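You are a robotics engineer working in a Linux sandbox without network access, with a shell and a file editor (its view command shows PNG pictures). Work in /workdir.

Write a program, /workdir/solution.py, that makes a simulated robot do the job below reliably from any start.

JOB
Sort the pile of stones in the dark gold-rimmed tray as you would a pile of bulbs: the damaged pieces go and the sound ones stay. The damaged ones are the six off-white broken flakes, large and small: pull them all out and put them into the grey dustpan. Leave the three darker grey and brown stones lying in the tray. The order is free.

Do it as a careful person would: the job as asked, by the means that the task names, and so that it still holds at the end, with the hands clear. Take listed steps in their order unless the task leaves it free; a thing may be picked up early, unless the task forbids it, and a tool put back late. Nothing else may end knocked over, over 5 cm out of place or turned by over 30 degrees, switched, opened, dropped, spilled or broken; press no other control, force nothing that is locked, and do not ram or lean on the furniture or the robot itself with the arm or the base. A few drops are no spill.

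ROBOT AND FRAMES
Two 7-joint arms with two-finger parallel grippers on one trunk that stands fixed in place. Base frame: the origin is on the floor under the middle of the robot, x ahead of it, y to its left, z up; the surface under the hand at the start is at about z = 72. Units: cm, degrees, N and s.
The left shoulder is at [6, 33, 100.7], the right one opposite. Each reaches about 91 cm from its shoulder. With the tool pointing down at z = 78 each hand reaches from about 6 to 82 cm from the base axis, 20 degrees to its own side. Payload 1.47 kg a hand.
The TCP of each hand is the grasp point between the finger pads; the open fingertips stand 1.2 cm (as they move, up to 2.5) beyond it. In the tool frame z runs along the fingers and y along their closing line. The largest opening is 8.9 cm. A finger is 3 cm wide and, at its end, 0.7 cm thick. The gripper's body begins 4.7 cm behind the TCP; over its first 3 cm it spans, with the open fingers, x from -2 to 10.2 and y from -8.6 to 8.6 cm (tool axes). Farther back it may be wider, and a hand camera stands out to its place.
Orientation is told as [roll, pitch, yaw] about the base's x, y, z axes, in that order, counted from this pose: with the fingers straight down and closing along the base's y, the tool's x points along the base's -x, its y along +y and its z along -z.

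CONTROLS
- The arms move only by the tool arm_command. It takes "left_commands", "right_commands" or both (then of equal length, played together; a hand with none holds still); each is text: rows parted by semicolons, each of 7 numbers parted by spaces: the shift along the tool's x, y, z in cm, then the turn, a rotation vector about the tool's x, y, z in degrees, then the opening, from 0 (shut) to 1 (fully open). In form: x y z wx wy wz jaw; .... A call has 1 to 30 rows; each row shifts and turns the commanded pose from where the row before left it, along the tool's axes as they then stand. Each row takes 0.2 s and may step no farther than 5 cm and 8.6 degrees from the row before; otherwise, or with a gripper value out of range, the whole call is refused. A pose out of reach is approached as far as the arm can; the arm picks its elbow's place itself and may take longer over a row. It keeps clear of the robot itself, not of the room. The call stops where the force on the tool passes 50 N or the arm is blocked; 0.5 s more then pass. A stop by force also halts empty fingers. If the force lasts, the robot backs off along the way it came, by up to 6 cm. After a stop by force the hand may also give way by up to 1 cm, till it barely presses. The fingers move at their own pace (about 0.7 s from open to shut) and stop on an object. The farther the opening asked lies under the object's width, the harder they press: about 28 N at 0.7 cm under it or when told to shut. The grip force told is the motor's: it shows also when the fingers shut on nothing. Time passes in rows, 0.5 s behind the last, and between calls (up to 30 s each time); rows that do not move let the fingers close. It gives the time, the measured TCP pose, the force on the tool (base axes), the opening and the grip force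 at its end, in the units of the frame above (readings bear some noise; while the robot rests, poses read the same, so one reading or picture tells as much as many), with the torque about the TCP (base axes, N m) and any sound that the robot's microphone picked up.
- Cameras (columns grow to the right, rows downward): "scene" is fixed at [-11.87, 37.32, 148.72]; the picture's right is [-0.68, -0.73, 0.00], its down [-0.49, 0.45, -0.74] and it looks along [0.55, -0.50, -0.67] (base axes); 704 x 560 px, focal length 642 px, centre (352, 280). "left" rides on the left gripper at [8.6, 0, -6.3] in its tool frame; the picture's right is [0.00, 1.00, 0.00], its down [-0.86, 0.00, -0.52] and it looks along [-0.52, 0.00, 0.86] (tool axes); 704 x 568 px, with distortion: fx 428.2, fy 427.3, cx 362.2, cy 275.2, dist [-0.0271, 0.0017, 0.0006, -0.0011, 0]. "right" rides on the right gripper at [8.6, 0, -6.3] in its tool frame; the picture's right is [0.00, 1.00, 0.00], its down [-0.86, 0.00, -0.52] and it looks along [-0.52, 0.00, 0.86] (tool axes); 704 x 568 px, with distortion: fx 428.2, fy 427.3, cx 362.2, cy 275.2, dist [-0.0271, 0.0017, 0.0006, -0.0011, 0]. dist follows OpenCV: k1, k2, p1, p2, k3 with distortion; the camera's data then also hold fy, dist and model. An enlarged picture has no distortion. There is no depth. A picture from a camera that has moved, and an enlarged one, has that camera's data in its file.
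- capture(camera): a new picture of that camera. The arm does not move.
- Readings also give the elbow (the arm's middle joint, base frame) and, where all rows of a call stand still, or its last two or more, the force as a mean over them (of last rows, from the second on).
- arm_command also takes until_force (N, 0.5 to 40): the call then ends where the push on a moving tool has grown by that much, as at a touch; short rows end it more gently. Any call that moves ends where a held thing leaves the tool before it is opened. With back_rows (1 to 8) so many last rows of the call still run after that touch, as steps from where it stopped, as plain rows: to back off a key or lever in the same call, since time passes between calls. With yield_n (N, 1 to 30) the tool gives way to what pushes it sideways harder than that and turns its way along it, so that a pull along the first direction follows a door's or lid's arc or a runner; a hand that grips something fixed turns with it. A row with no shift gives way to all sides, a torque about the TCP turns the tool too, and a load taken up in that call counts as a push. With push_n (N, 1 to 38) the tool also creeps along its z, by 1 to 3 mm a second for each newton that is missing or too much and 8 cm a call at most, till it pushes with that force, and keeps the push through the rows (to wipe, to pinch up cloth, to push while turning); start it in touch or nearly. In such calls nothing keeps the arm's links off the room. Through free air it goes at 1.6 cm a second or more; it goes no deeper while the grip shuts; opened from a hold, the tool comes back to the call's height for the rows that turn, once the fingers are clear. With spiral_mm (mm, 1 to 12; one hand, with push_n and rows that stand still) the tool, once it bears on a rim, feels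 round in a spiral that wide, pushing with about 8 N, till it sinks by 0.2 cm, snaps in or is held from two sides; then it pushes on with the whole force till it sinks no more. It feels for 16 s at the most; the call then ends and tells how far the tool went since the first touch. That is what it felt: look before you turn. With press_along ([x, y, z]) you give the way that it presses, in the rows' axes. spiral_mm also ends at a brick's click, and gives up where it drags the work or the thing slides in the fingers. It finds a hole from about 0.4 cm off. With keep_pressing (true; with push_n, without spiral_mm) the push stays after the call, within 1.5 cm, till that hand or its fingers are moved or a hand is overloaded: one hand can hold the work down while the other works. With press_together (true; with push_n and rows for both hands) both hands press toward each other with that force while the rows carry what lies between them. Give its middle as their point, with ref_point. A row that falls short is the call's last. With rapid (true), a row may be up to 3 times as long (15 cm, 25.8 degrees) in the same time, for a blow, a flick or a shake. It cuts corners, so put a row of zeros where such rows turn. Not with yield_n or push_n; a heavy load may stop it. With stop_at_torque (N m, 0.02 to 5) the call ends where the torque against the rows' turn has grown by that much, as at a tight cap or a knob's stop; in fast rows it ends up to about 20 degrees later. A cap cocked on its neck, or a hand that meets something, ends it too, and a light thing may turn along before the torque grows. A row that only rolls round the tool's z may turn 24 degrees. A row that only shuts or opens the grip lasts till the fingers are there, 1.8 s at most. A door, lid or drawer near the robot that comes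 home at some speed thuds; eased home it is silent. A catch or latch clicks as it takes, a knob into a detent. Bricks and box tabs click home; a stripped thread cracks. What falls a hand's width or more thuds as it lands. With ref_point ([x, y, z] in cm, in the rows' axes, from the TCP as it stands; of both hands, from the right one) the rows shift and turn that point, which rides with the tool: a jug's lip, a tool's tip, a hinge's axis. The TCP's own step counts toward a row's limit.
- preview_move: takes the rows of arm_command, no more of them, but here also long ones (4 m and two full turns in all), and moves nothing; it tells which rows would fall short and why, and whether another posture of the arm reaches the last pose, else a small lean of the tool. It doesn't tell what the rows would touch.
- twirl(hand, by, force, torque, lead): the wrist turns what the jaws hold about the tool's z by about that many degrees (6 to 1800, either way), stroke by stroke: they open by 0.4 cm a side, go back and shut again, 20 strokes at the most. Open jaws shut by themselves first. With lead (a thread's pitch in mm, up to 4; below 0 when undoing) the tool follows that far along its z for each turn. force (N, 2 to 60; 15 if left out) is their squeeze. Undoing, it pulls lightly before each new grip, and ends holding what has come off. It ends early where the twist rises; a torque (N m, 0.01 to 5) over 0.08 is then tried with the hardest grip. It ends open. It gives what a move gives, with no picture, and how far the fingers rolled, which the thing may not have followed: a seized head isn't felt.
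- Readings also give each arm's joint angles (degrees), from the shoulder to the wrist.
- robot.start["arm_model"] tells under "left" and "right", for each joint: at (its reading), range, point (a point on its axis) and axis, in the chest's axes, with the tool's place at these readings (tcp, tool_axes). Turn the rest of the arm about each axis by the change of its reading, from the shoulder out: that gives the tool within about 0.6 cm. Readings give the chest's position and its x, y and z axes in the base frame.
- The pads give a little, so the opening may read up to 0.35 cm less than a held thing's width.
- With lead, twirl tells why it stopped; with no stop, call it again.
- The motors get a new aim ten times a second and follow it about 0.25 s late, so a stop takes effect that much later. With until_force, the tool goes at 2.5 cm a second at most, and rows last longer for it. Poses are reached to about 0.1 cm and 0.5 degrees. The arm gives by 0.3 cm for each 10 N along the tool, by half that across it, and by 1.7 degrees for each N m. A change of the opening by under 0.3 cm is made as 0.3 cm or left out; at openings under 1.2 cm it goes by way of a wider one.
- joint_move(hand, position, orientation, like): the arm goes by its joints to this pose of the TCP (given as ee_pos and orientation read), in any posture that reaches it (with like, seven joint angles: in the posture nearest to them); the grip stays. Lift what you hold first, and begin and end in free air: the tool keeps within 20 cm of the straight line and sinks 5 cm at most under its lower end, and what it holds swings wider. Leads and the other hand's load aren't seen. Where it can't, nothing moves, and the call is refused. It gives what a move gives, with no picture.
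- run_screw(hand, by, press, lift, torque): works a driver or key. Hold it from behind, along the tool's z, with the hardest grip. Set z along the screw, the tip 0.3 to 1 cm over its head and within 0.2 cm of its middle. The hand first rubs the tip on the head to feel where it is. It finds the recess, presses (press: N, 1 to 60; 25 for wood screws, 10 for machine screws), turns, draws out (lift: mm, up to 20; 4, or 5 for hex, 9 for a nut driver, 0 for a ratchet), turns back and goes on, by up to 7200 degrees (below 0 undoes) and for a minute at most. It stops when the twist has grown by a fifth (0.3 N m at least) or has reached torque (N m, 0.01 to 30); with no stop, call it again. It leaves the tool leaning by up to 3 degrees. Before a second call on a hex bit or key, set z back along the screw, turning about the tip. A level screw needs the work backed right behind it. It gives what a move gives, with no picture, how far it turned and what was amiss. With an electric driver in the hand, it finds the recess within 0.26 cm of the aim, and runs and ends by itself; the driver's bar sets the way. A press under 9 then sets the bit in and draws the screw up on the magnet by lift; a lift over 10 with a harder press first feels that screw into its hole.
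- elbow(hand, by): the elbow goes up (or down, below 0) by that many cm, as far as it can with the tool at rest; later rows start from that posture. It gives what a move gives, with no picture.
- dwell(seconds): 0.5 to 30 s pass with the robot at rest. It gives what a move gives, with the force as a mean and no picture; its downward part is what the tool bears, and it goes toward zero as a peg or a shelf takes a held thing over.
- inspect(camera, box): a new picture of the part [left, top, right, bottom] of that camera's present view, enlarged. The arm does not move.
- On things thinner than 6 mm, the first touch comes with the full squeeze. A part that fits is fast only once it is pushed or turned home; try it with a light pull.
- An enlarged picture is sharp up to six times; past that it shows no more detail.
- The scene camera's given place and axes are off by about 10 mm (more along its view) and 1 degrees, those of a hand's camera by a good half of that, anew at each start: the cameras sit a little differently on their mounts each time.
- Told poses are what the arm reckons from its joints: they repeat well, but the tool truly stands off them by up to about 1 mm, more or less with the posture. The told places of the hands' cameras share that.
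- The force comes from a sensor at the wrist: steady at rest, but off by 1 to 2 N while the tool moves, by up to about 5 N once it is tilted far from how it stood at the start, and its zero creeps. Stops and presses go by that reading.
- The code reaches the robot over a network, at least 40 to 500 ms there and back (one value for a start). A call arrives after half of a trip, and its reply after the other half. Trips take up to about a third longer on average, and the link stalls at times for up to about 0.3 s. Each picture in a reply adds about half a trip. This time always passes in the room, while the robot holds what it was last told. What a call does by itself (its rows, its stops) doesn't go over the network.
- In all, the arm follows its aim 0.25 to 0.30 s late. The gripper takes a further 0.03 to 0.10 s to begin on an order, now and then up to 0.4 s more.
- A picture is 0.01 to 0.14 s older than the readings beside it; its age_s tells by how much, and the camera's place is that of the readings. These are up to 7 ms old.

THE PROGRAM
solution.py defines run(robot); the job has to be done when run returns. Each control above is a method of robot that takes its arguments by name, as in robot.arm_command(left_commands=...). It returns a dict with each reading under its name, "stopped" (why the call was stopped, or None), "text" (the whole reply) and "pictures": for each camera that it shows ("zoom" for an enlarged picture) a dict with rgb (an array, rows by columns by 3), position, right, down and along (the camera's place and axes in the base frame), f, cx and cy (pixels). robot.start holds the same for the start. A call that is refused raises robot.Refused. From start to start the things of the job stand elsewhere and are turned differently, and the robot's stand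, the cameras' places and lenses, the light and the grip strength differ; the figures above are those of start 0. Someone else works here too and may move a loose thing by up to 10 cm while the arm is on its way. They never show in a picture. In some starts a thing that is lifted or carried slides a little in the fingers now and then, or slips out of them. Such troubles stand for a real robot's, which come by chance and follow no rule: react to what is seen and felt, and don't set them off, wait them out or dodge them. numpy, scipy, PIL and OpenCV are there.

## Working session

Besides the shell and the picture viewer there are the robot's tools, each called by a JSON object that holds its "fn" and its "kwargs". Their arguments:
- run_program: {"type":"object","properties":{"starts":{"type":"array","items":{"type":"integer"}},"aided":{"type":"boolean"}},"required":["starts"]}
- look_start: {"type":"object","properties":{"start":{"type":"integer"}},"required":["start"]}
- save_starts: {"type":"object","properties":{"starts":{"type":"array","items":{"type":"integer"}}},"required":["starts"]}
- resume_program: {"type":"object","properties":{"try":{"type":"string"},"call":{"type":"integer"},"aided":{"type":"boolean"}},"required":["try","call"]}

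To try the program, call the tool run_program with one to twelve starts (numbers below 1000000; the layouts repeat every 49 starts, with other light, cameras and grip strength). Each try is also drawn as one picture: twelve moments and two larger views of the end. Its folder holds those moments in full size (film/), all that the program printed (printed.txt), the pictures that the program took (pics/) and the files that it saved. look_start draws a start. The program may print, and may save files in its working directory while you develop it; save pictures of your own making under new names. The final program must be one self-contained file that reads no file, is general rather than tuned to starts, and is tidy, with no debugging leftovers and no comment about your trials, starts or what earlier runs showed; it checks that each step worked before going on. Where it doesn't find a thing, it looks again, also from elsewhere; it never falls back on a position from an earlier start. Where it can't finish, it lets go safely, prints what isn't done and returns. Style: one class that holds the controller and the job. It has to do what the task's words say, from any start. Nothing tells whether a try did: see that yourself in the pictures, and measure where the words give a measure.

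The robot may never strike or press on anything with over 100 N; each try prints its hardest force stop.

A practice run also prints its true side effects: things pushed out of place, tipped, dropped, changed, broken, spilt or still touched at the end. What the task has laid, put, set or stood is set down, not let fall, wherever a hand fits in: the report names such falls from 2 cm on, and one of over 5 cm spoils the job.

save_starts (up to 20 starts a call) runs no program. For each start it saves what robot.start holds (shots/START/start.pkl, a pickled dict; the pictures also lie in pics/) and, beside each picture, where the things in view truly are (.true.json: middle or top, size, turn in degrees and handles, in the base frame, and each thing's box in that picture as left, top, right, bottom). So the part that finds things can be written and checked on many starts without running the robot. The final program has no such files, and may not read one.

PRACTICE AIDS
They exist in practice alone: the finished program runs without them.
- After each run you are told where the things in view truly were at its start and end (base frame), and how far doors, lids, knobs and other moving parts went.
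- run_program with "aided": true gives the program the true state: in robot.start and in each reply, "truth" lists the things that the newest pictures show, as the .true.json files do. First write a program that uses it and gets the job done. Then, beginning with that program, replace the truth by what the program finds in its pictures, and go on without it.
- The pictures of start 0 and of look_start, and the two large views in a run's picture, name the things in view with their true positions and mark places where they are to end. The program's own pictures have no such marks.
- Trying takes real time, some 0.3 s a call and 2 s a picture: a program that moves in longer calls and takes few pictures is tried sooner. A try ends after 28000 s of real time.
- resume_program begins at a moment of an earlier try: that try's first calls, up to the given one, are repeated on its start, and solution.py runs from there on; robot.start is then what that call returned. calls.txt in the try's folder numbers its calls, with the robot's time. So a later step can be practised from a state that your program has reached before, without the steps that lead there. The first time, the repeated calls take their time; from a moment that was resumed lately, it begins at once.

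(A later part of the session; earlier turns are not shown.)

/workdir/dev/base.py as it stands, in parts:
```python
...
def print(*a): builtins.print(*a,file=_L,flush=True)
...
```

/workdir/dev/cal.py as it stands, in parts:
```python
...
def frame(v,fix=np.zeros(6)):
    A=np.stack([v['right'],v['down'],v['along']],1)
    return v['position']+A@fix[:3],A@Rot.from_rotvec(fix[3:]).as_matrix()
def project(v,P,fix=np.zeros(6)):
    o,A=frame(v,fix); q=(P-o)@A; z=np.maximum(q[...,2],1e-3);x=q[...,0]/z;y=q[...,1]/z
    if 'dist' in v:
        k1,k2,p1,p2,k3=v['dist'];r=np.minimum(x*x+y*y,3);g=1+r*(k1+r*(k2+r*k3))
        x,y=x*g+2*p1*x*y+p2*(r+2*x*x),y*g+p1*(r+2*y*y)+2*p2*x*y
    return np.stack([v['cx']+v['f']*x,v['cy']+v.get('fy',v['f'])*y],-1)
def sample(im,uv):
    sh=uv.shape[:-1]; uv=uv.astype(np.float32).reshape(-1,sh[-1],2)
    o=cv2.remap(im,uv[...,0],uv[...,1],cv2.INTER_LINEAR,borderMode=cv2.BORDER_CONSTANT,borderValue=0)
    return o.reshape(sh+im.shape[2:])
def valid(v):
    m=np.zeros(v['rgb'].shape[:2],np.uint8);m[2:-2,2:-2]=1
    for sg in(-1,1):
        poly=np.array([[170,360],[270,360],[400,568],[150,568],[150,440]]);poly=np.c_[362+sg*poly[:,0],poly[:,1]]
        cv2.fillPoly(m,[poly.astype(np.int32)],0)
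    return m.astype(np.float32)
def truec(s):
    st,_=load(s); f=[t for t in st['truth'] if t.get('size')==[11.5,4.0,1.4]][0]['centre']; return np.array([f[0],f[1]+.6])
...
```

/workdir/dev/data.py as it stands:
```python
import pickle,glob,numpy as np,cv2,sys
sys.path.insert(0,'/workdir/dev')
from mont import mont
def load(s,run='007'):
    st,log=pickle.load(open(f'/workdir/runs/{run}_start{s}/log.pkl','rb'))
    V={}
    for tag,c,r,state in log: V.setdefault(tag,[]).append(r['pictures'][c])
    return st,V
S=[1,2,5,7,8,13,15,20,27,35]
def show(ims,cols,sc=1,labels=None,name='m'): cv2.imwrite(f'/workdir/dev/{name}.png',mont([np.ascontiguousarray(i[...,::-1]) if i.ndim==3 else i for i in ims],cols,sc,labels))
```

```bash
cd /workdir/dev; cat > cal2.py <<'E'
from cal import *
import time
def ground(v,uv,z,fix=np.zeros(6)):
    o,A=frame(v,fix)
    K=np.array([[v['f'],0,v['cx']],[0,v.get('fy',v['f']),v['cy']],[0,0,1]])
    n=cv2.undistortPoints(uv.reshape(-1,1,2).astype(float),K,np.array(v.get('dist',np.zeros(5)))).reshape(-1,2)
    d=np.c_[n,np.ones(len(n))]@A.T
    return o+d*((z-o[2])/d[:,2])[:,None]
def grid(c,half,res,z):
    a=np.arange(-half,half+1e-6,res);X,Y=np.meshgrid(c[0]+a,c[1]+a,indexing='ij');return np.dstack([X,Y,0*X+z])
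def ties(V,c,fixes,search,res=.2,h=14):
    G=grid(c,36,res,72.);O=[]
    for v,fx in zip(V,fixes):
        uv=project(v,G,fx);m=valid(v)
        cv2.fillConvexPoly(m,cv2.convexHull(project(v,np.r_[np.r_[c,76]+17*U,np.r_[c,72]+15*U],fx).clip(-3000,3000).astype(np.int32)),0)
        m=sample(m,uv)>.99; m&=np.linalg.norm(G-v['position'],axis=2)<2.0*(v['position'][2]-72)
        g=np.log(sample(cv2.GaussianBlur(v['rgb'].astype(np.float32).mean(2),(0,0),.8),uv)+10)
        g=cv2.GaussianBlur(g,(0,0),.8)-cv2.GaussianBlur(g,(0,0),3)
        O.append((g,ndi.minimum_filter(m,2*h+9,mode='constant')))
    T=[]
    for a in range(len(V)):
        for b in range(a+1,len(V)):
            P=[];Q=[];ok=O[a][1]&O[b][1];e=h+search
            for i in range(e,len(G)-e,h):
                for j in range(e,len(G)-e,h):
                    if not ok[i,j]:continue
                    s=cv2.matchTemplate(O[b][0][i-e:i+e+1,j-e:j+e+1],O[a][0][i-h:i+h+1,j-h:j+h+1],cv2.TM_CCOEFF_NORMED)
                    p,q=np.unravel_index(s.argmax(),s.shape)
                    if s[p,q]<.75 or min(p,q)<1 or max(p,q)>=2*search:continue
                    w=s[p-1:p+2,q-1:q+2];g=np.array([w[2,1]-w[0,1],w[1,2]-w[1,0]])/2;x=(w[2,2]+w[0,0]-w[0,2]-w[2,0])/4
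                    H=-np.array([[w[2,1]+w[0,1]-2*w[1,1],x],[x,w[1,2]+w[1,0]-2*w[1,1]]])
                    if np.linalg.eigvalsh(H)[0]<.03:continue
                    d=np.array([p,q])-search+np.linalg.solve(H,g)
                    P.append(G[i,j]);Q.append(G[i,j]+np.r_[d*res,0])
            if P:T.append((a,b,project(V[a],np.array(P),fixes[a]),project(V[b],np.array(Q),fixes[b])))
    return T
def calib(V,c,verbose=False):
    x=np.zeros(6)
    for search in(14,3):
        T=ties(V,c,[x]*len(V),search)
        def res(x,F=None):
            F=F if F is not None else [x]*len(V)
            return np.concatenate([(ground(V[a],p,72,F[a])-ground(V[b],q,72,F[b]))[:,:2].ravel()/.05 for a,b,p,q in T]+[x[:3]/.2,x[3:]/.004])
        o=least_squares(res,x,loss='soft_l1',x_scale=[1,1,1,.02,.02,.02]);x=o.x
    e=np.median(np.abs(o.fun))*.5
    sc=np.array([.02]*3+[.0005]*3)
    o2=least_squares(lambda y:np.r_[res(y[:6],y[:6]+y[6:].reshape(-1,6)*sc),y[6:]],np.r_[x,np.zeros(6*len(V))],loss='soft_l1',x_scale=[1,1,1,.02,.02,.02]+[30]*6*len(V))
    F=o2.x[:6]+o2.x[6:].reshape(-1,6)*sc
    if verbose:
        print(x[:3],np.degrees(x[3:]),'n',len(o.fun)//2,'med mm %.2f'%e,' perview %.2f'%(np.median(np.abs(o2.fun))*.5),o2.x[:3],np.degrees(o2.x[3:6]),'sd',(F-o2.x[:6])[:,:3].std().round(3),np.degrees((F-o2.x[:6])[:,3:].std()).round(2))
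    return x,F
if __name__=='__main__':
    np.set_printoptions(suppress=True,precision=2,linewidth=200)
    C={}
    for s in S:
        st,V=load(s);c=truec(s);t=time.time();print(s,end=' ')
        calib(V['tray'],c,True);print('  ',end='')
        C[s]=calib(V['tray']+[st['pictures']['right']]+V['pan'],c,True)
    print(time.time()-t)
    pickle.dump(C,open('C.pkl','wb'))
E
python3 cal2.py
```

```text
1 [0.19 0.35 0.01] [-0.22 -0.06 -0.07] n 14 med mm 0.27  perview 0.06 [0.12 0.33 0.  ] [-0.24 -0.01 -0.04] sd 0.004 0.01
  [ 0.18  0.23 -0.11] [-0.38 -0.07  0.16] n 193 med mm 0.35  perview 0.19 [ 0.15  0.2  -0.09] [-0.39 -0.07  0.13] sd 0.016 0.03
2 [ 0.33 -0.47 -0.25] [-0.33  0.63  0.04] n 17 med mm 0.26  perview 0.10 [ 0.43 -0.44 -0.04] [-0.3   0.53  0.04] sd 0.003 0.01
  [ 0.3  -0.51 -0.52] [-0.36  0.78 -0.49] n 191 med mm 0.21  perview 0.12 [ 0.35 -0.5  -0.52] [-0.36  0.72 -0.45] sd 0.005 0.01
5 [ 0.07  0.07 -0.94] [-0.11 -0.59  0.13] n 17 med mm 0.58  perview 0.10 [-0.01  0.1  -0.04] [-0.03 -0.39 -0.02] sd 0.006 0.02
  [ 0.25  0.19 -0.05] [ 0.07 -0.69  0.25] n 203 med mm 0.21  perview 0.16 [ 0.19  0.16 -0.02] [ 0.05 -0.62  0.19] sd 0.008 0.02
7 [-0.03 -0.6  -0.  ] [-0.39 -0.18 -0.14] n 15 med mm 0.20  perview 0.06 [-0.03 -0.61 -0.01] [-0.41 -0.2  -0.08] sd 0.001 0.0
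  [ 0.03 -0.65 -0.13] [-0.45 -0.31  0.06] n 210 med mm 0.20  perview 0.11 [-0.02 -0.66 -0.12] [-0.47 -0.26  0.08] sd 0.006 0.01
8 [ 0.47 -0.24  0.04] [-0.6   0.1   0.01] n 26 med mm 0.41  perview 0.11 [ 0.48 -0.18 -0.01] [-0.53  0.1  -0.01] sd 0.005 0.01
  [ 0.29 -0.3   0.27] [-0.61  0.48 -0.66] n 115 med mm 0.48  perview 0.20 [ 0.42 -0.33  0.33] [-0.66  0.3  -0.62] sd 0.016 0.02
13 [-0.07  0.67  0.29] [-0.43  0.69  0.34] n 18 med mm 0.36  perview 0.08 [-0.05  0.67  0.04] [-0.42  0.71  0.21] sd 0.005 0.01
  [-0.2   0.55  0.33] [-0.55  0.9   0.21] n 255 med mm 0.23  perview 0.10 [-0.17  0.59  0.3 ] [-0.49  0.86  0.22] sd 0.007 0.01
15 [ 0.06 -0.05 -0.13] [-0.04  0.2   0.12] n 16 med mm 0.19  perview 0.06 [ 0.07 -0.06 -0.04] [-0.04  0.2   0.1 ] sd 0.002 0.0
  [ 0.09 -0.08 -0.6 ] [-0.09  0.11  0.36] n 95 med mm 0.29  perview 0.18 [ 0.03 -0.08 -0.58] [-0.08  0.18  0.32] sd 0.007 0.02
20 [ 0.06 -0.31 -0.07] [ 0.13 -0.33 -0.1 ] n 16 med mm 0.22  perview 0.11 [ 0.1  -0.36 -0.04] [ 0.06 -0.35 -0.14] sd 0.005 0.01
  [ 0.19 -0.69 -0.04] [-0.26 -0.48  0.01] n 101 med mm 0.80  perview 0.35 [ 0.14 -0.64  0.09] [-0.18 -0.42  0.03] sd 0.018 0.05
27 [ 0.33  0.23 -0.2 ] [-0.46  0.1   0.01] n 18 med mm 0.15  perview 0.08 [ 0.29  0.24 -0.04] [-0.44  0.14  0.02] sd 0.002 0.01
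  [ 0.38  0.22 -0.14] [-0.46  0.09 -0.17] n 91 med mm 0.21  perview 0.12 [ 0.36  0.28 -0.15] [-0.39  0.11 -0.12] sd 0.004 0.01
35 [ 0.03 -0.01 -0.07] [-0.56 -0.02 -0.11] n 14 med mm 0.23  perview 0.08 [-0.03  0.   -0.01] [-0.54  0.01 -0.03] sd 0.003 0.01
  [-0.24  0.13 -0.61] [-0.46  0.08  0.25] n 190 med mm 0.61  perview 0.21 [-0.22  0.12 -0.6 ] [-0.42  0.05  0.43] sd 0.02 0.06
2.062613010406494
```

```bash
cd /workdir/dev; cat > col.py <<'E'
from cal2 import *
np.set_printoptions(suppress=True,precision=2,linewidth=200)
C=pickle.load(open('C.pkl','rb'))
FL=np.array([[9.1,-3.9,74.3],[8.1,2.9,75.2],[0,-.6,75.5],[-1.9,9.2,74.2],[-8.9,1.8,73.7],[-4.6,-8,74]])
def ref(v,c,fx):
    uv=project(v,np.stack([np.r_[c,76]+r*U for r in(18,19,20,21)]),fx);ok=sample(valid(v),uv)>.99
    return np.median(sample(v['rgb'],uv)[ok],0)
if __name__=='__main__':
  ims=[]
  for s in S:
    st,V=load(s);c=truec(s);fx=C[s][0]
    for k in (0,2,4):
        v=V['tray'][k];r=ref(v,c,fx);im=cv2.blur(v['rgb'],(5,5))
        P=np.r_[FL+[0,0,.4],[[6.5,4,74.4],[3,-8,73.1]]]+np.r_[c,0]
        col=sample(im,project(v,P[None],fx))[0]/r
        if s in(1,2,8,13,20,35):print(s,k,r,'B',col[:,2],'B/R',col[:,2]/col[:,0])
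    if s in(2,13):
      for k in range(7):
        v=V['tray'][k]
        ims.append(sample(v['rgb'],project(v,grid(c+[7,0],8,.06,74.4),fx)))
      for k in range(7):
        v=V['tray'][k]
        ims.append(sample(v['rgb'],project(v,grid(c+[-6,-3],9,.0675,73.9),fx)))
  show(ims,7)
E
python3 col.py
```

```text
1 0 [137. 136. 116.] B [1.53 1.41 1.62 1.62 1.56 1.66 0.9  0.94] B/R [0.95 0.93 0.99 0.98 0.95 1.03 0.81 0.89]
1 2 [121.  118.5  99.5] B [1.62 1.46 1.71 1.71 1.67 1.78 0.92 0.56] B/R [0.98 0.95 1.03 1.02 0.98 1.06 0.84 0.9 ]
1 4 [122. 121. 103.] B [1.5  1.31 1.62 1.58 1.62 1.67 0.84 0.56] B/R [0.97 0.93 1.01 0.99 0.96 1.02 0.82 0.94]
2 0 [138.  137.  116.5] B [1.45 1.25 1.6  1.6  1.55 1.63 0.87 0.93] B/R [0.95 0.92 1.   0.98 0.95 1.03 0.83 0.89]
2 2 [126. 124. 106.] B [1.41 1.19 1.48 1.43 1.39 1.47 0.75 0.58] B/R [0.96 0.92 1.01 0.99 0.97 1.03 0.82 0.84]
2 4 [130. 129. 110.] B [1.45 1.31 1.58 1.55 1.49 1.55 0.82 0.63] B/R [0.96 0.94 1.   0.99 0.95 1.02 0.83 1.03]
8 0 [130. 136. 121.] B [1.44 1.16 1.58 1.54 1.55 1.65 0.82 0.91] B/R [0.94 0.88 0.98 0.96 0.93 1.01 0.81 0.88]
8 2 [135.  142.  125.5] B [1.37 1.08 1.49 1.43 1.38 1.55 0.79 2.02] B/R [0.93 0.87 0.98 0.98 0.92 1.03 0.81 1.08]
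8 4 [119. 125. 111.] B [1.55 1.32 1.63 1.53 1.51 1.62 0.87 0.26] B/R [0.94 0.89 0.98 0.96 0.94 0.99 0.81 0.91]
13 0 [132. 129. 110.] B [1.47 1.29 1.53 1.55 1.5  1.61 0.82 0.94] B/R [0.95 0.91 0.99 0.98 0.95 1.04 0.8  0.9 ]
13 2 [143. 140. 119.] B [1.35 1.08 1.33 1.31 1.31 1.43 0.68 0.43] B/R [0.96 0.91 0.97 0.98 0.95 1.03 0.81 0.83]
13 4 [134. 133. 112.] B [1.43 1.25 1.51 1.48 1.46 1.56 0.79 0.31] B/R [0.95 0.92 1.   0.97 0.94 1.02 0.8  0.89]
20 0 [125. 126. 110.] B [1.44 1.21 1.59 1.57 1.56 1.69 0.85 0.92] B/R [0.94 0.9  0.99 0.97 0.94 1.02 0.81 0.88]
20 2 [120. 120. 104.] B [1.37 1.38 1.58 1.62 1.59 1.6  0.87 0.61] B/R [0.94 0.94 1.   0.98 0.95 1.04 0.82 0.87]
20 4 [121. 122. 106.] B [1.58 1.5  1.63 1.66 1.57 1.69 0.9  0.57] B/R [0.95 0.93 0.99 0.98 0.93 1.02 0.81 0.95]
35 0 [137. 140. 121.] B [1.44 1.26 1.6  1.59 1.5  1.61 0.88 0.88] B/R [0.97 0.91 1.01 0.98 0.95 1.04 0.82 0.88]
35 2 [132.5 135.  119. ] B [1.32 1.28 1.49 1.51 1.41 1.46 0.82 0.7 ] B/R [0.94 0.92 0.99 0.97 0.94 1.03 0.81 0.86]
35 4 [126. 129. 112.] B [1.45 1.42 1.63 1.56 1.46 1.53 0.92 0.8 ] B/R [0.94 0.93 1.02 0.99 0.95 1.03 0.83 0.89]
```

View /workdir/dev/m.png

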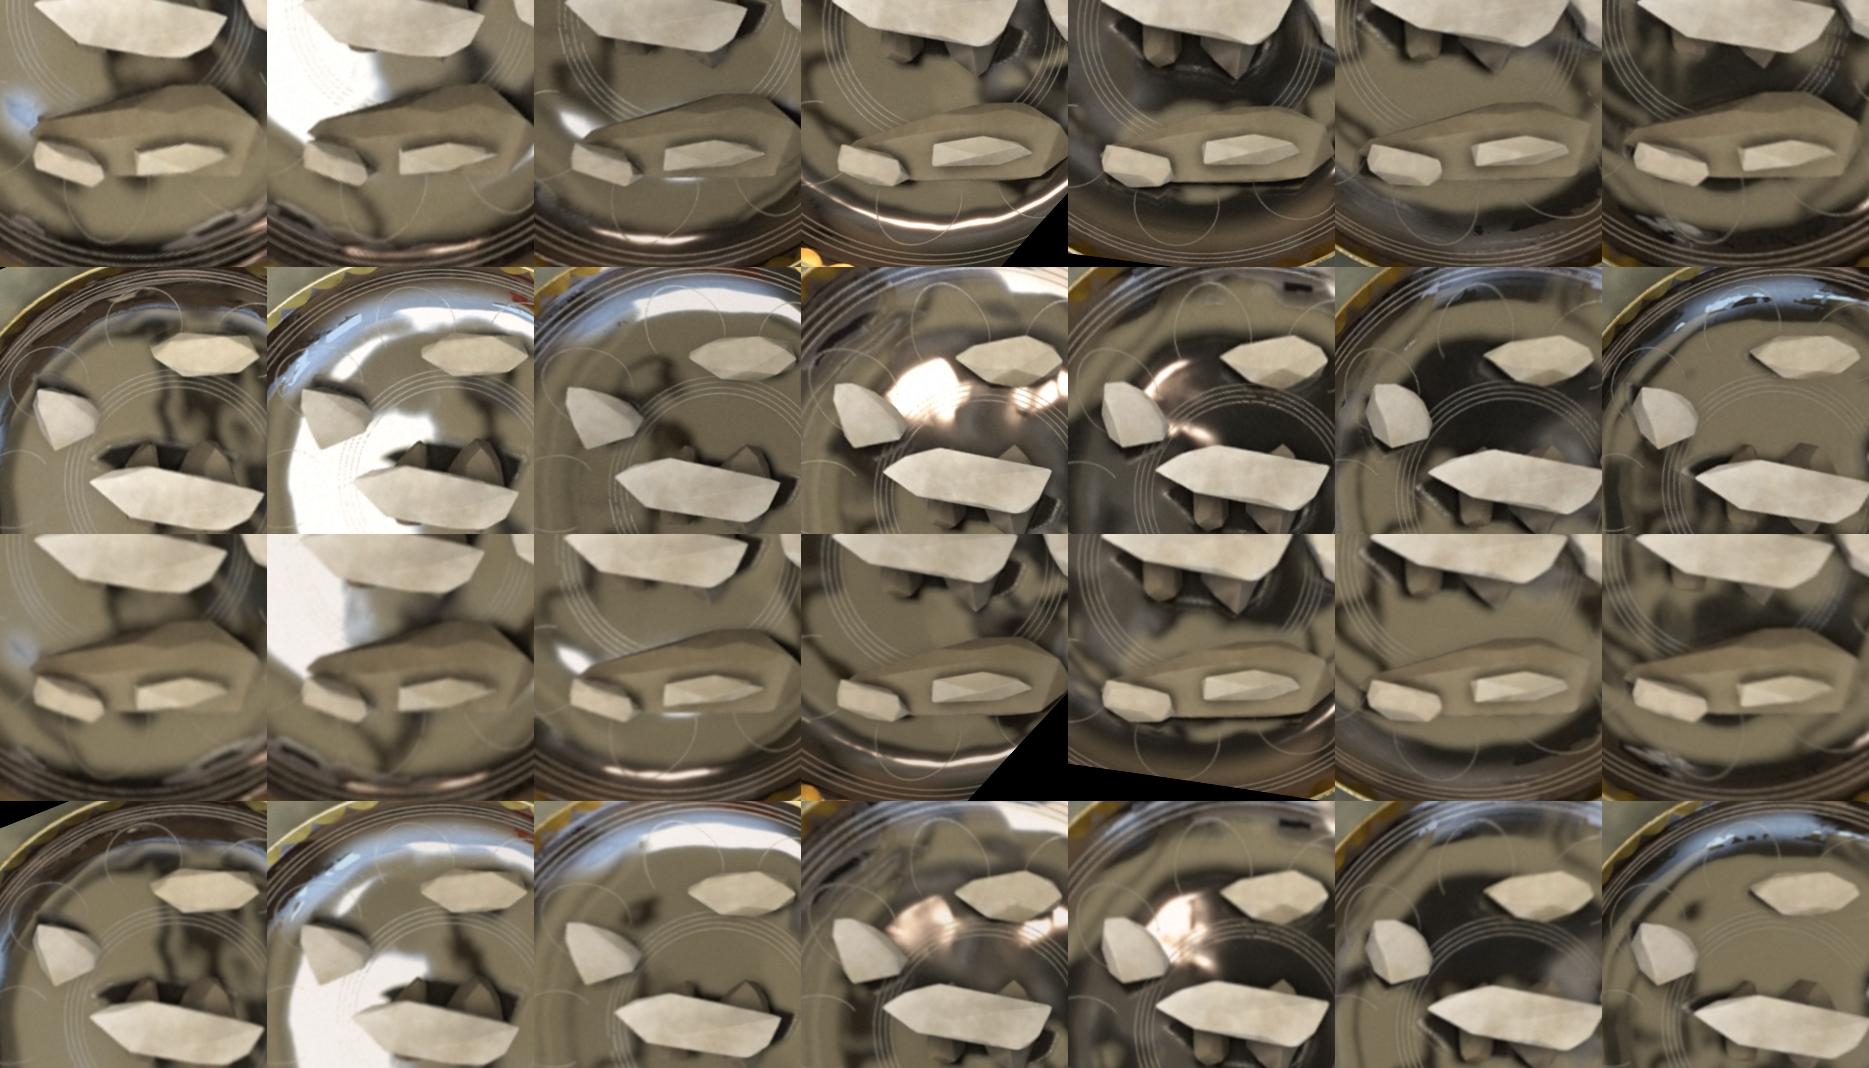

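```bash
cd /workdir/dev; cat > hull.py <<'E'
from col import *
def volume(lo,hi,res):
    ax=[np.arange(a,b,res) for a,b in zip(lo,hi)]
    return np.stack(np.meshgrid(*ax,indexing='ij'),-1).astype(np.float32)
def detect(V,c,fx):
    G=volume(np.r_[c-15,73.1],np.r_[c+15,78],.2);B=[]
    for v in V:
        v['w']=cv2.GaussianBlur(v['rgb'][...,2].astype(np.float32),(0,0),.7)/float(ref(v,c,fx)[2])
        uv=project(v,G,fx);B.append(np.where(sample(valid(v),uv)>.99,sample(v['w'],uv),9))
    B=np.sort(B,0);sc=np.where(B[3]<9,(B[0]+B[1])/2,0)
    lab,n=ndi.label(ndi.binary_opening(sc>1.08,np.ones((2,2,2))))
    return [G[lab==i+1] for i in range(n) if (lab==i+1).sum()>60],sc.max(2)
def outline(v,P,fx):
    uv=project(v,P,fx);core=np.zeros(v['w'].shape,np.uint8)
    if (sample(valid(v),uv[None])<.99).any():return None
    cv2.fillConvexPoly(core,cv2.convexHull(np.round(uv).astype(np.int32)),1)
    ppc=v['f']/((P.mean(0)-v['position'])@v['along'])
    d=cv2.distanceTransform(1-core,cv2.DIST_L2,3)/ppc
    lev=np.median(v['w'][core>0]);ring=v['w'][(d>.3)&(d<.8)]
    bg=np.percentile(ring[ring<lev*.75],80) if (ring<lev*.75).any() else lev*.6
    th=max(bg+.25*(lev-bg),.55*lev)
    m=((v['w']>th)&(d<.9)).astype(np.uint8)
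    m=cv2.morphologyEx(m,cv2.MORPH_OPEN,np.ones((3,3),np.uint8))
    lab,n=ndi.label(m);m=lab==np.bincount(lab[(core>0)&(m>0)]).argmax()
    return cv2.convexHull(np.argwhere(m)[:,::-1].astype(np.float32))[:,0]
from scipy.spatial import ConvexHull
def carve(V,P,fx,tol=.5):
    G=volume(P.min(0)-[.9,.9,.8],P.max(0)+[.9,.9,.5],.07).reshape(-1,3);O=[]
    for v in V:
        o=outline(v,P,fx);O.append(o)
        if o is None:continue
        eq=ConvexHull(o).equations
        G=G[(project(v,G,fx)@eq[:,:2].T+eq[:,2]).max(1)<tol]
    return G,O
if __name__=='__main__':
  ims=[];tops=[];E={i:[] for i in range(6)};H={}
  for s in S:
    st,V=load(s);c=truec(s);fx=C[s][0];V=V['tray'];t=time.time()
    F,top=detect(V,c,fx);tops.append((top*140).clip(0,255).astype(np.uint8))
    print(s,[len(f) for f in F],end=' ')
    for P in F:
        i=np.linalg.norm(FL[:,:2]+c-P.mean(0)[:2],axis=1).argmin()
        G,O=carve(V,P,fx);G=G-np.r_[c,0];H[s,i]=G
        e=[]
        for u in U[::5]:
            d=G@u;e.append(G[d>d.max()-.08].mean(0))
        E[i].append(e)
        if s in(13,):
            for v,o in zip(V,O):
                m=project(v,P.mean(0),fx);M=np.array([[2,0,130-2*m[0]],[0,2,100-2*m[1]]]);im=cv2.warpAffine(v['rgb'],M,(260,200))
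                if o is not None:cv2.polylines(im,[np.round(o*2+M[:,2]).astype(np.int32)],1,(255,0,0))
                ims.append(im)
    print(round(time.time()-t,1))
  pickle.dump(H,open('H.pkl','wb'))
  show(ims,7)
  P=[]
  for i in range(6):
    e=np.array(E[i]);im=np.full((520,620,3),255,np.uint8);k=42 if i==2 else 62
    f=lambda p:np.round((p[...,[1,0]]-FL[i,[1,0]])*k+[310,260]).astype(np.int32)
    for a in e:cv2.polylines(im,[f(a)],1,(0,0,255))
    m=np.median(e,0);last=None
    for p,sd in zip(m,e.std(0)):
        if last is None or np.linalg.norm(p-last)>.5: cv2.putText(im,'%.2f~%.2f'%(p[2],sd[2]),tuple(f(p)-[40,0]),0,.5,(0,0,0));last=p
    cv2.putText(im,'%d  (right=+y, down=+x)'%i,(5,20),0,.6,(255,0,0));cv2.circle(im,(310,260),3,(255,0,0));P.append(im)
  show(P,3,name='m2')
E
python3 hull.py
```

```text
1 [133, 2788, 3066, 10293, 9734, 824, 953, 2162] 3.5
2 [2634, 2867, 9832, 9329, 774, 875, 5505] 3.8
5 [210, 2836, 2966, 10357, 9735, 1050, 1007, 7236] 3.3
7 [2628, 2764, 10072, 9288, 805, 828, 2952] 3.4
8 [164, 2623, 3160, 9860, 9812, 921, 910, 7122] 3.4
13 [240, 2691, 2911, 10051, 9700, 7573, 465, 898] 3.6
15 [239, 85, 2791, 2932, 10199, 9561, 1039, 988, 6149] 3.8
20 [752, 2532, 2802, 9563, 9578, 1047, 987, 7765] 3.2
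27 [70, 2659, 2888, 10054, 9672, 894, 951, 7130] 3.5
35 [2711, 2810, 10458, 9849, 890, 913, 3101] 4.0
```

View /workdir/dev/m2.png

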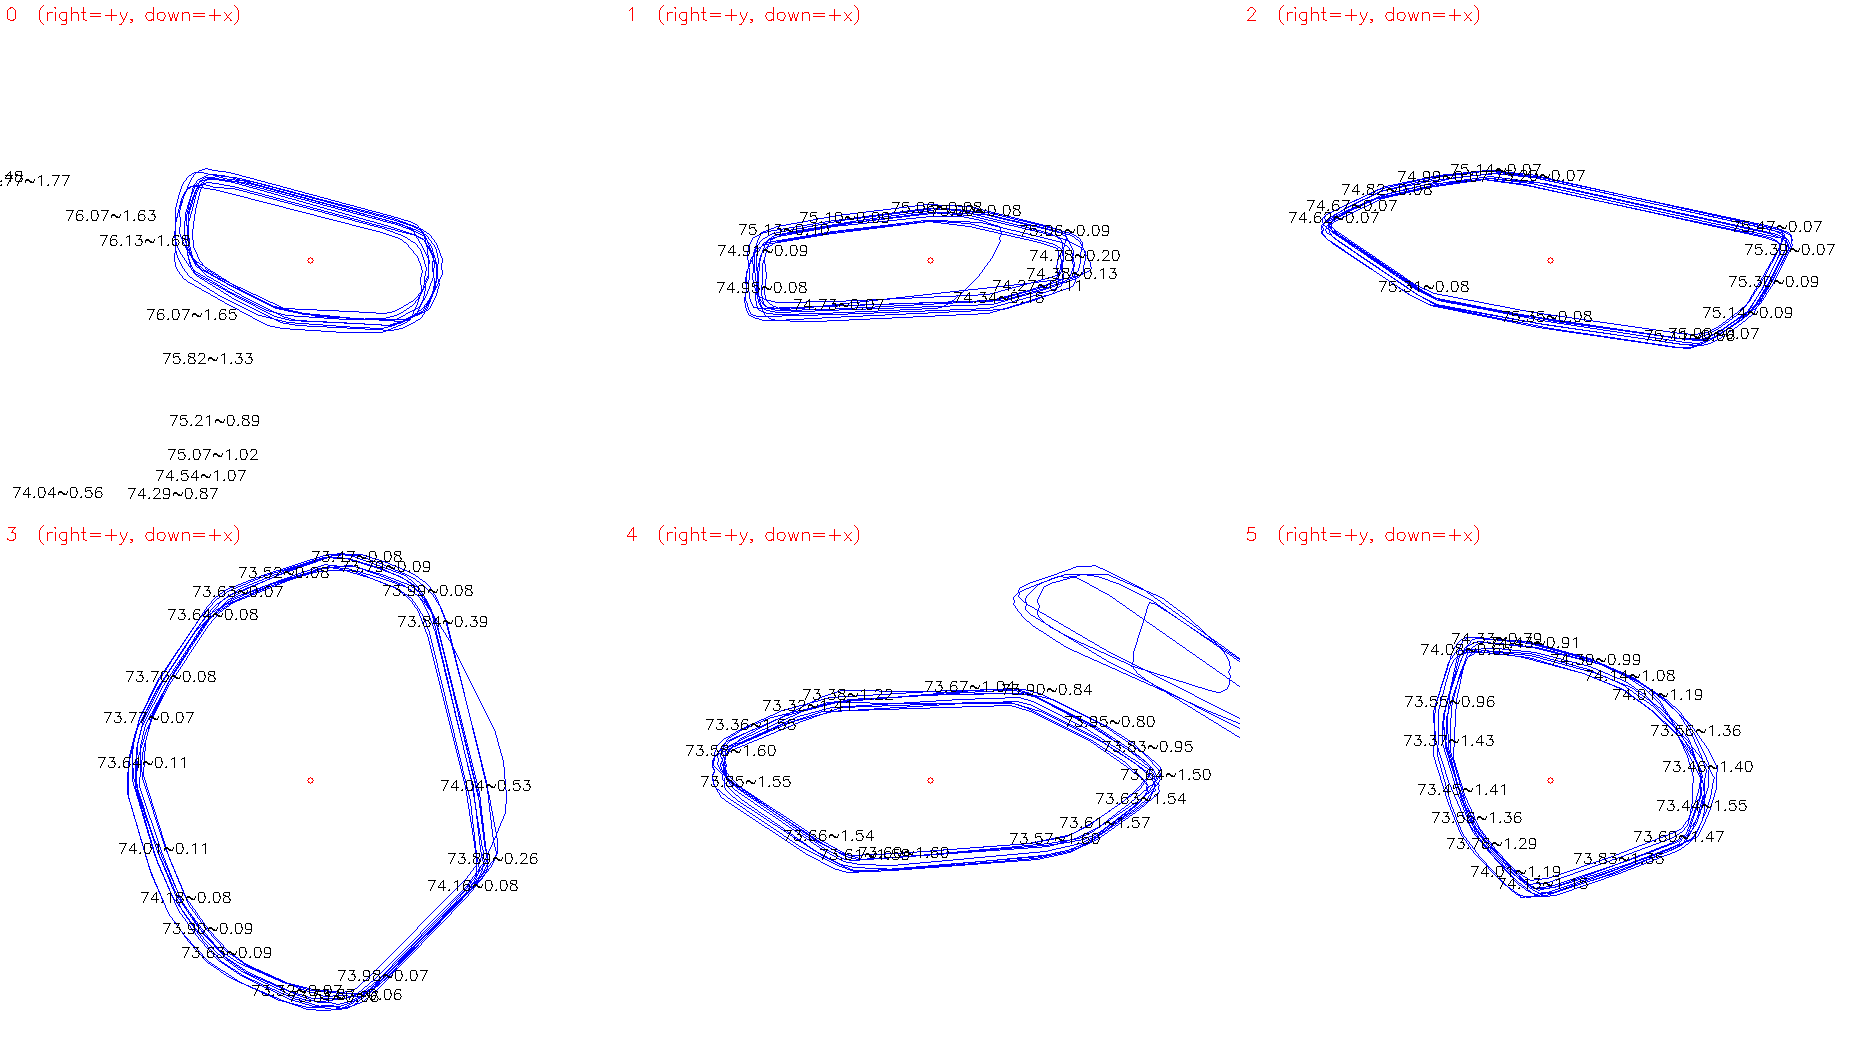

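```bash
cd /workdir && ls && ls dev runs && cat dev/base.py && cat solution.py | tail -80
```

```text
dev
pics
runs
shots
solution.py
start0
dev:
C.pkl
H.pkl
base.py
cal.py
cal2.py
col.py
data.py
hull.py
m.png
m2.png
mont.py
stats.py
stats2.py

runs:
004_start0
005_start0
005_start1
005_start10
005_start11
005_start12
005_start2
005_start3
005_start4
005_start5
005_start6
005_start7
005_start9
006_start0
007_start1
007_start13
007_start15
007_start2
007_start20
007_start27
007_start35
007_start5
007_start7
007_start8
import numpy as np, pickle, time
from scipy.spatial.transform import Rotation as Rot
import builtins
_L=open('log.txt','w')
def print(*a): builtins.print(*a,file=_L,flush=True)
R0=np.diag([-1.,1,-1])
def ori(roll,pitch,yaw): return Rot.from_euler('xyz',[roll,pitch,yaw],degrees=True).as_matrix()@R0
class B:
    def __init__(s,robot):
        s.r=robot; s.st=robot.start; s.jaw={'left':1.,'right':1.}; s.log=[]
    def pose(s,h): return np.array(s.st[h+'_ee_pos']),ori(*s.st[h+'_orientation'])
    def rows(s,h,p,R,jaw,step=4.5):
        p0,Rr=s.pose(h); p=np.array(p,float)
        rv=Rot.from_matrix(Rr.T@R).as_rotvec()
        n=int(max(1,np.ceil(np.linalg.norm(p-p0)/step),np.ceil(np.degrees(np.linalg.norm(rv))/8)))
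        out=[]
        for i in range(n):
            d=Rr.T@(p-p0)/n
            out.append(' '.join('%.4f'%v for v in [*d,*np.degrees(rv/n),jaw]))
            Rr=Rr@Rot.from_rotvec(rv/n).as_matrix()
        return out
    def go(s,h,p,R=None,jaw=None,step=4.5,**kw):
        if R is None:R=s.pose(h)[1]
        if jaw is not None:s.jaw[h]=jaw
        rows=s.rows(h,p,R,s.jaw[h],step)
        for i in range(0,len(rows),30):
            t=time.time()
            s.st=s.r.arm_command(**{h+'_commands':';'.join(rows[i:i+30])},**kw)
            st=s.st
            print('go',np.round(p,2),'->',st[h+'_ee_pos'],st[h+'_orientation'],'F',st[h+'_contact_force'],'gap',st[h+'_finger_gap'],st[h+'_grasp_force'],'t',st['time_s'],(st['stopped'] or '')[:70])
            if st['stopped']:break
        return s.st
    def cap(s,c,tag=''):
        t=time.time();r=s.r.capture(camera=c); s.log.append((tag,c,r,{k:v for k,v in s.st.items() if k!='pictures'})); print('cap',tag,'%.1fs'%(time.time()-t)); return r
    def save(s,name='log.pkl'): pickle.dump((s.r.start,s.log),open(name,'wb'))
import numpy as np, pickle, time
from scipy.spatial.transform import Rotation as Rot
import builtins
_L=open('log.txt','w')
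def print(*a): builtins.print(*a,file=_L,flush=True)
R0=np.diag([-1.,1,-1])
def ori(roll,pitch,yaw): return Rot.from_euler('xyz',[roll,pitch,yaw],degrees=True).as_matrix()@R0
class B:
    def __init__(s,robot):
        s.r=robot; s.st=robot.start; s.jaw={'left':1.,'right':1.}; s.log=[]
    def pose(s,h): return np.array(s.st[h+'_ee_pos']),ori(*s.st[h+'_orientation'])
    def rows(s,h,p,R,jaw,step=4.5):
        p0,Rr=s.pose(h); p=np.array(p,float)
        rv=Rot.from_matrix(Rr.T@R).as_rotvec()
        n=int(max(1,np.ceil(np.linalg.norm(p-p0)/step),np.ceil(np.degrees(np.linalg.norm(rv))/8)))
        out=[]
        for i in range(n):
            d=Rr.T@(p-p0)/n
            out.append(' '.join('%.4f'%v for v in [*d,*np.degrees(rv/n),jaw]))
            Rr=Rr@Rot.from_rotvec(rv/n).as_matrix()
        return out
    def go(s,h,p,R=None,jaw=None,step=4.5,**kw):
        if R is None:R=s.pose(h)[1]
        if jaw is not None:s.jaw[h]=jaw
        rows=s.rows(h,p,R,s.jaw[h],step)
        for i in range(0,len(rows),30):
            t=time.time()
            s.st=s.r.arm_command(**{h+'_commands':';'.join(rows[i:i+30])},**kw)
            st=s.st
            print('go',np.round(p,2),'->',st[h+'_ee_pos'],st[h+'_orientation'],'F',st[h+'_contact_force'],'gap',st[h+'_finger_gap'],st[h+'_grasp_force'],'t',st['time_s'],(st['stopped'] or '')[:70])
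            if st['stopped']:break
        return s.st
    def cap(s,c,tag=''):
        t=time.time();r=s.r.capture(camera=c); s.log.append((tag,c,r,{k:v for k,v in s.st.items() if k!='pictures'})); print('cap',tag,'%.1fs'%(time.time()-t)); return r
    def save(s,name='log.pkl'): pickle.dump((s.r.start,s.log),open(name,'wb'))
def run(robot):
    b=B(robot);h='right';go=b.go
    T=robot.start['truth']
    f=[t for t in T if t.get('size')==[11.5,4.0,1.4]][0]['centre']; c=np.array([f[0],f[1]+.6,74.])
    pan=np.array([t for t in T if t['name']=='dustpan'][0]['centre'])
    go('left',[26,50,112],ori(0,0,0))
    S=np.array([6,-33.])
    az=np.degrees(np.arctan2(*(c[:2]-S)[::-1]))
    def view(c,yaw,z,back,tag):
        R=ori(0,0,yaw)
        p=np.array([c[0],c[1],z])+R[:,0]*back
        d=np.linalg.norm(p[:2]-S); lim=np.sqrt(63**2-(z+24.7-100.7)**2)+7.6
        p[:2]=S+(p[:2]-S)*np.clip(d,26,lim)/d
        go(h,p,R); b.cap(h,tag)
    for rel,z,back in ((-25,98,8),(-75,96,8),(-125,94,5),(-180,90,3),(-235,94,5),(-285,96,8),(-335,98,8)):
        view(c,az+rel,z,back,'tray')
    az=np.degrees(np.arctan2(*(pan[:2]-S)[::-1]))
    for rel,z,back in ((-300,102,12),(-200,96,6),(-100,90,4),(-60,102,12)):
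        view(pan,az+rel,z,back,'pan')
    b.cap('scene','scene')
    b.save()
```

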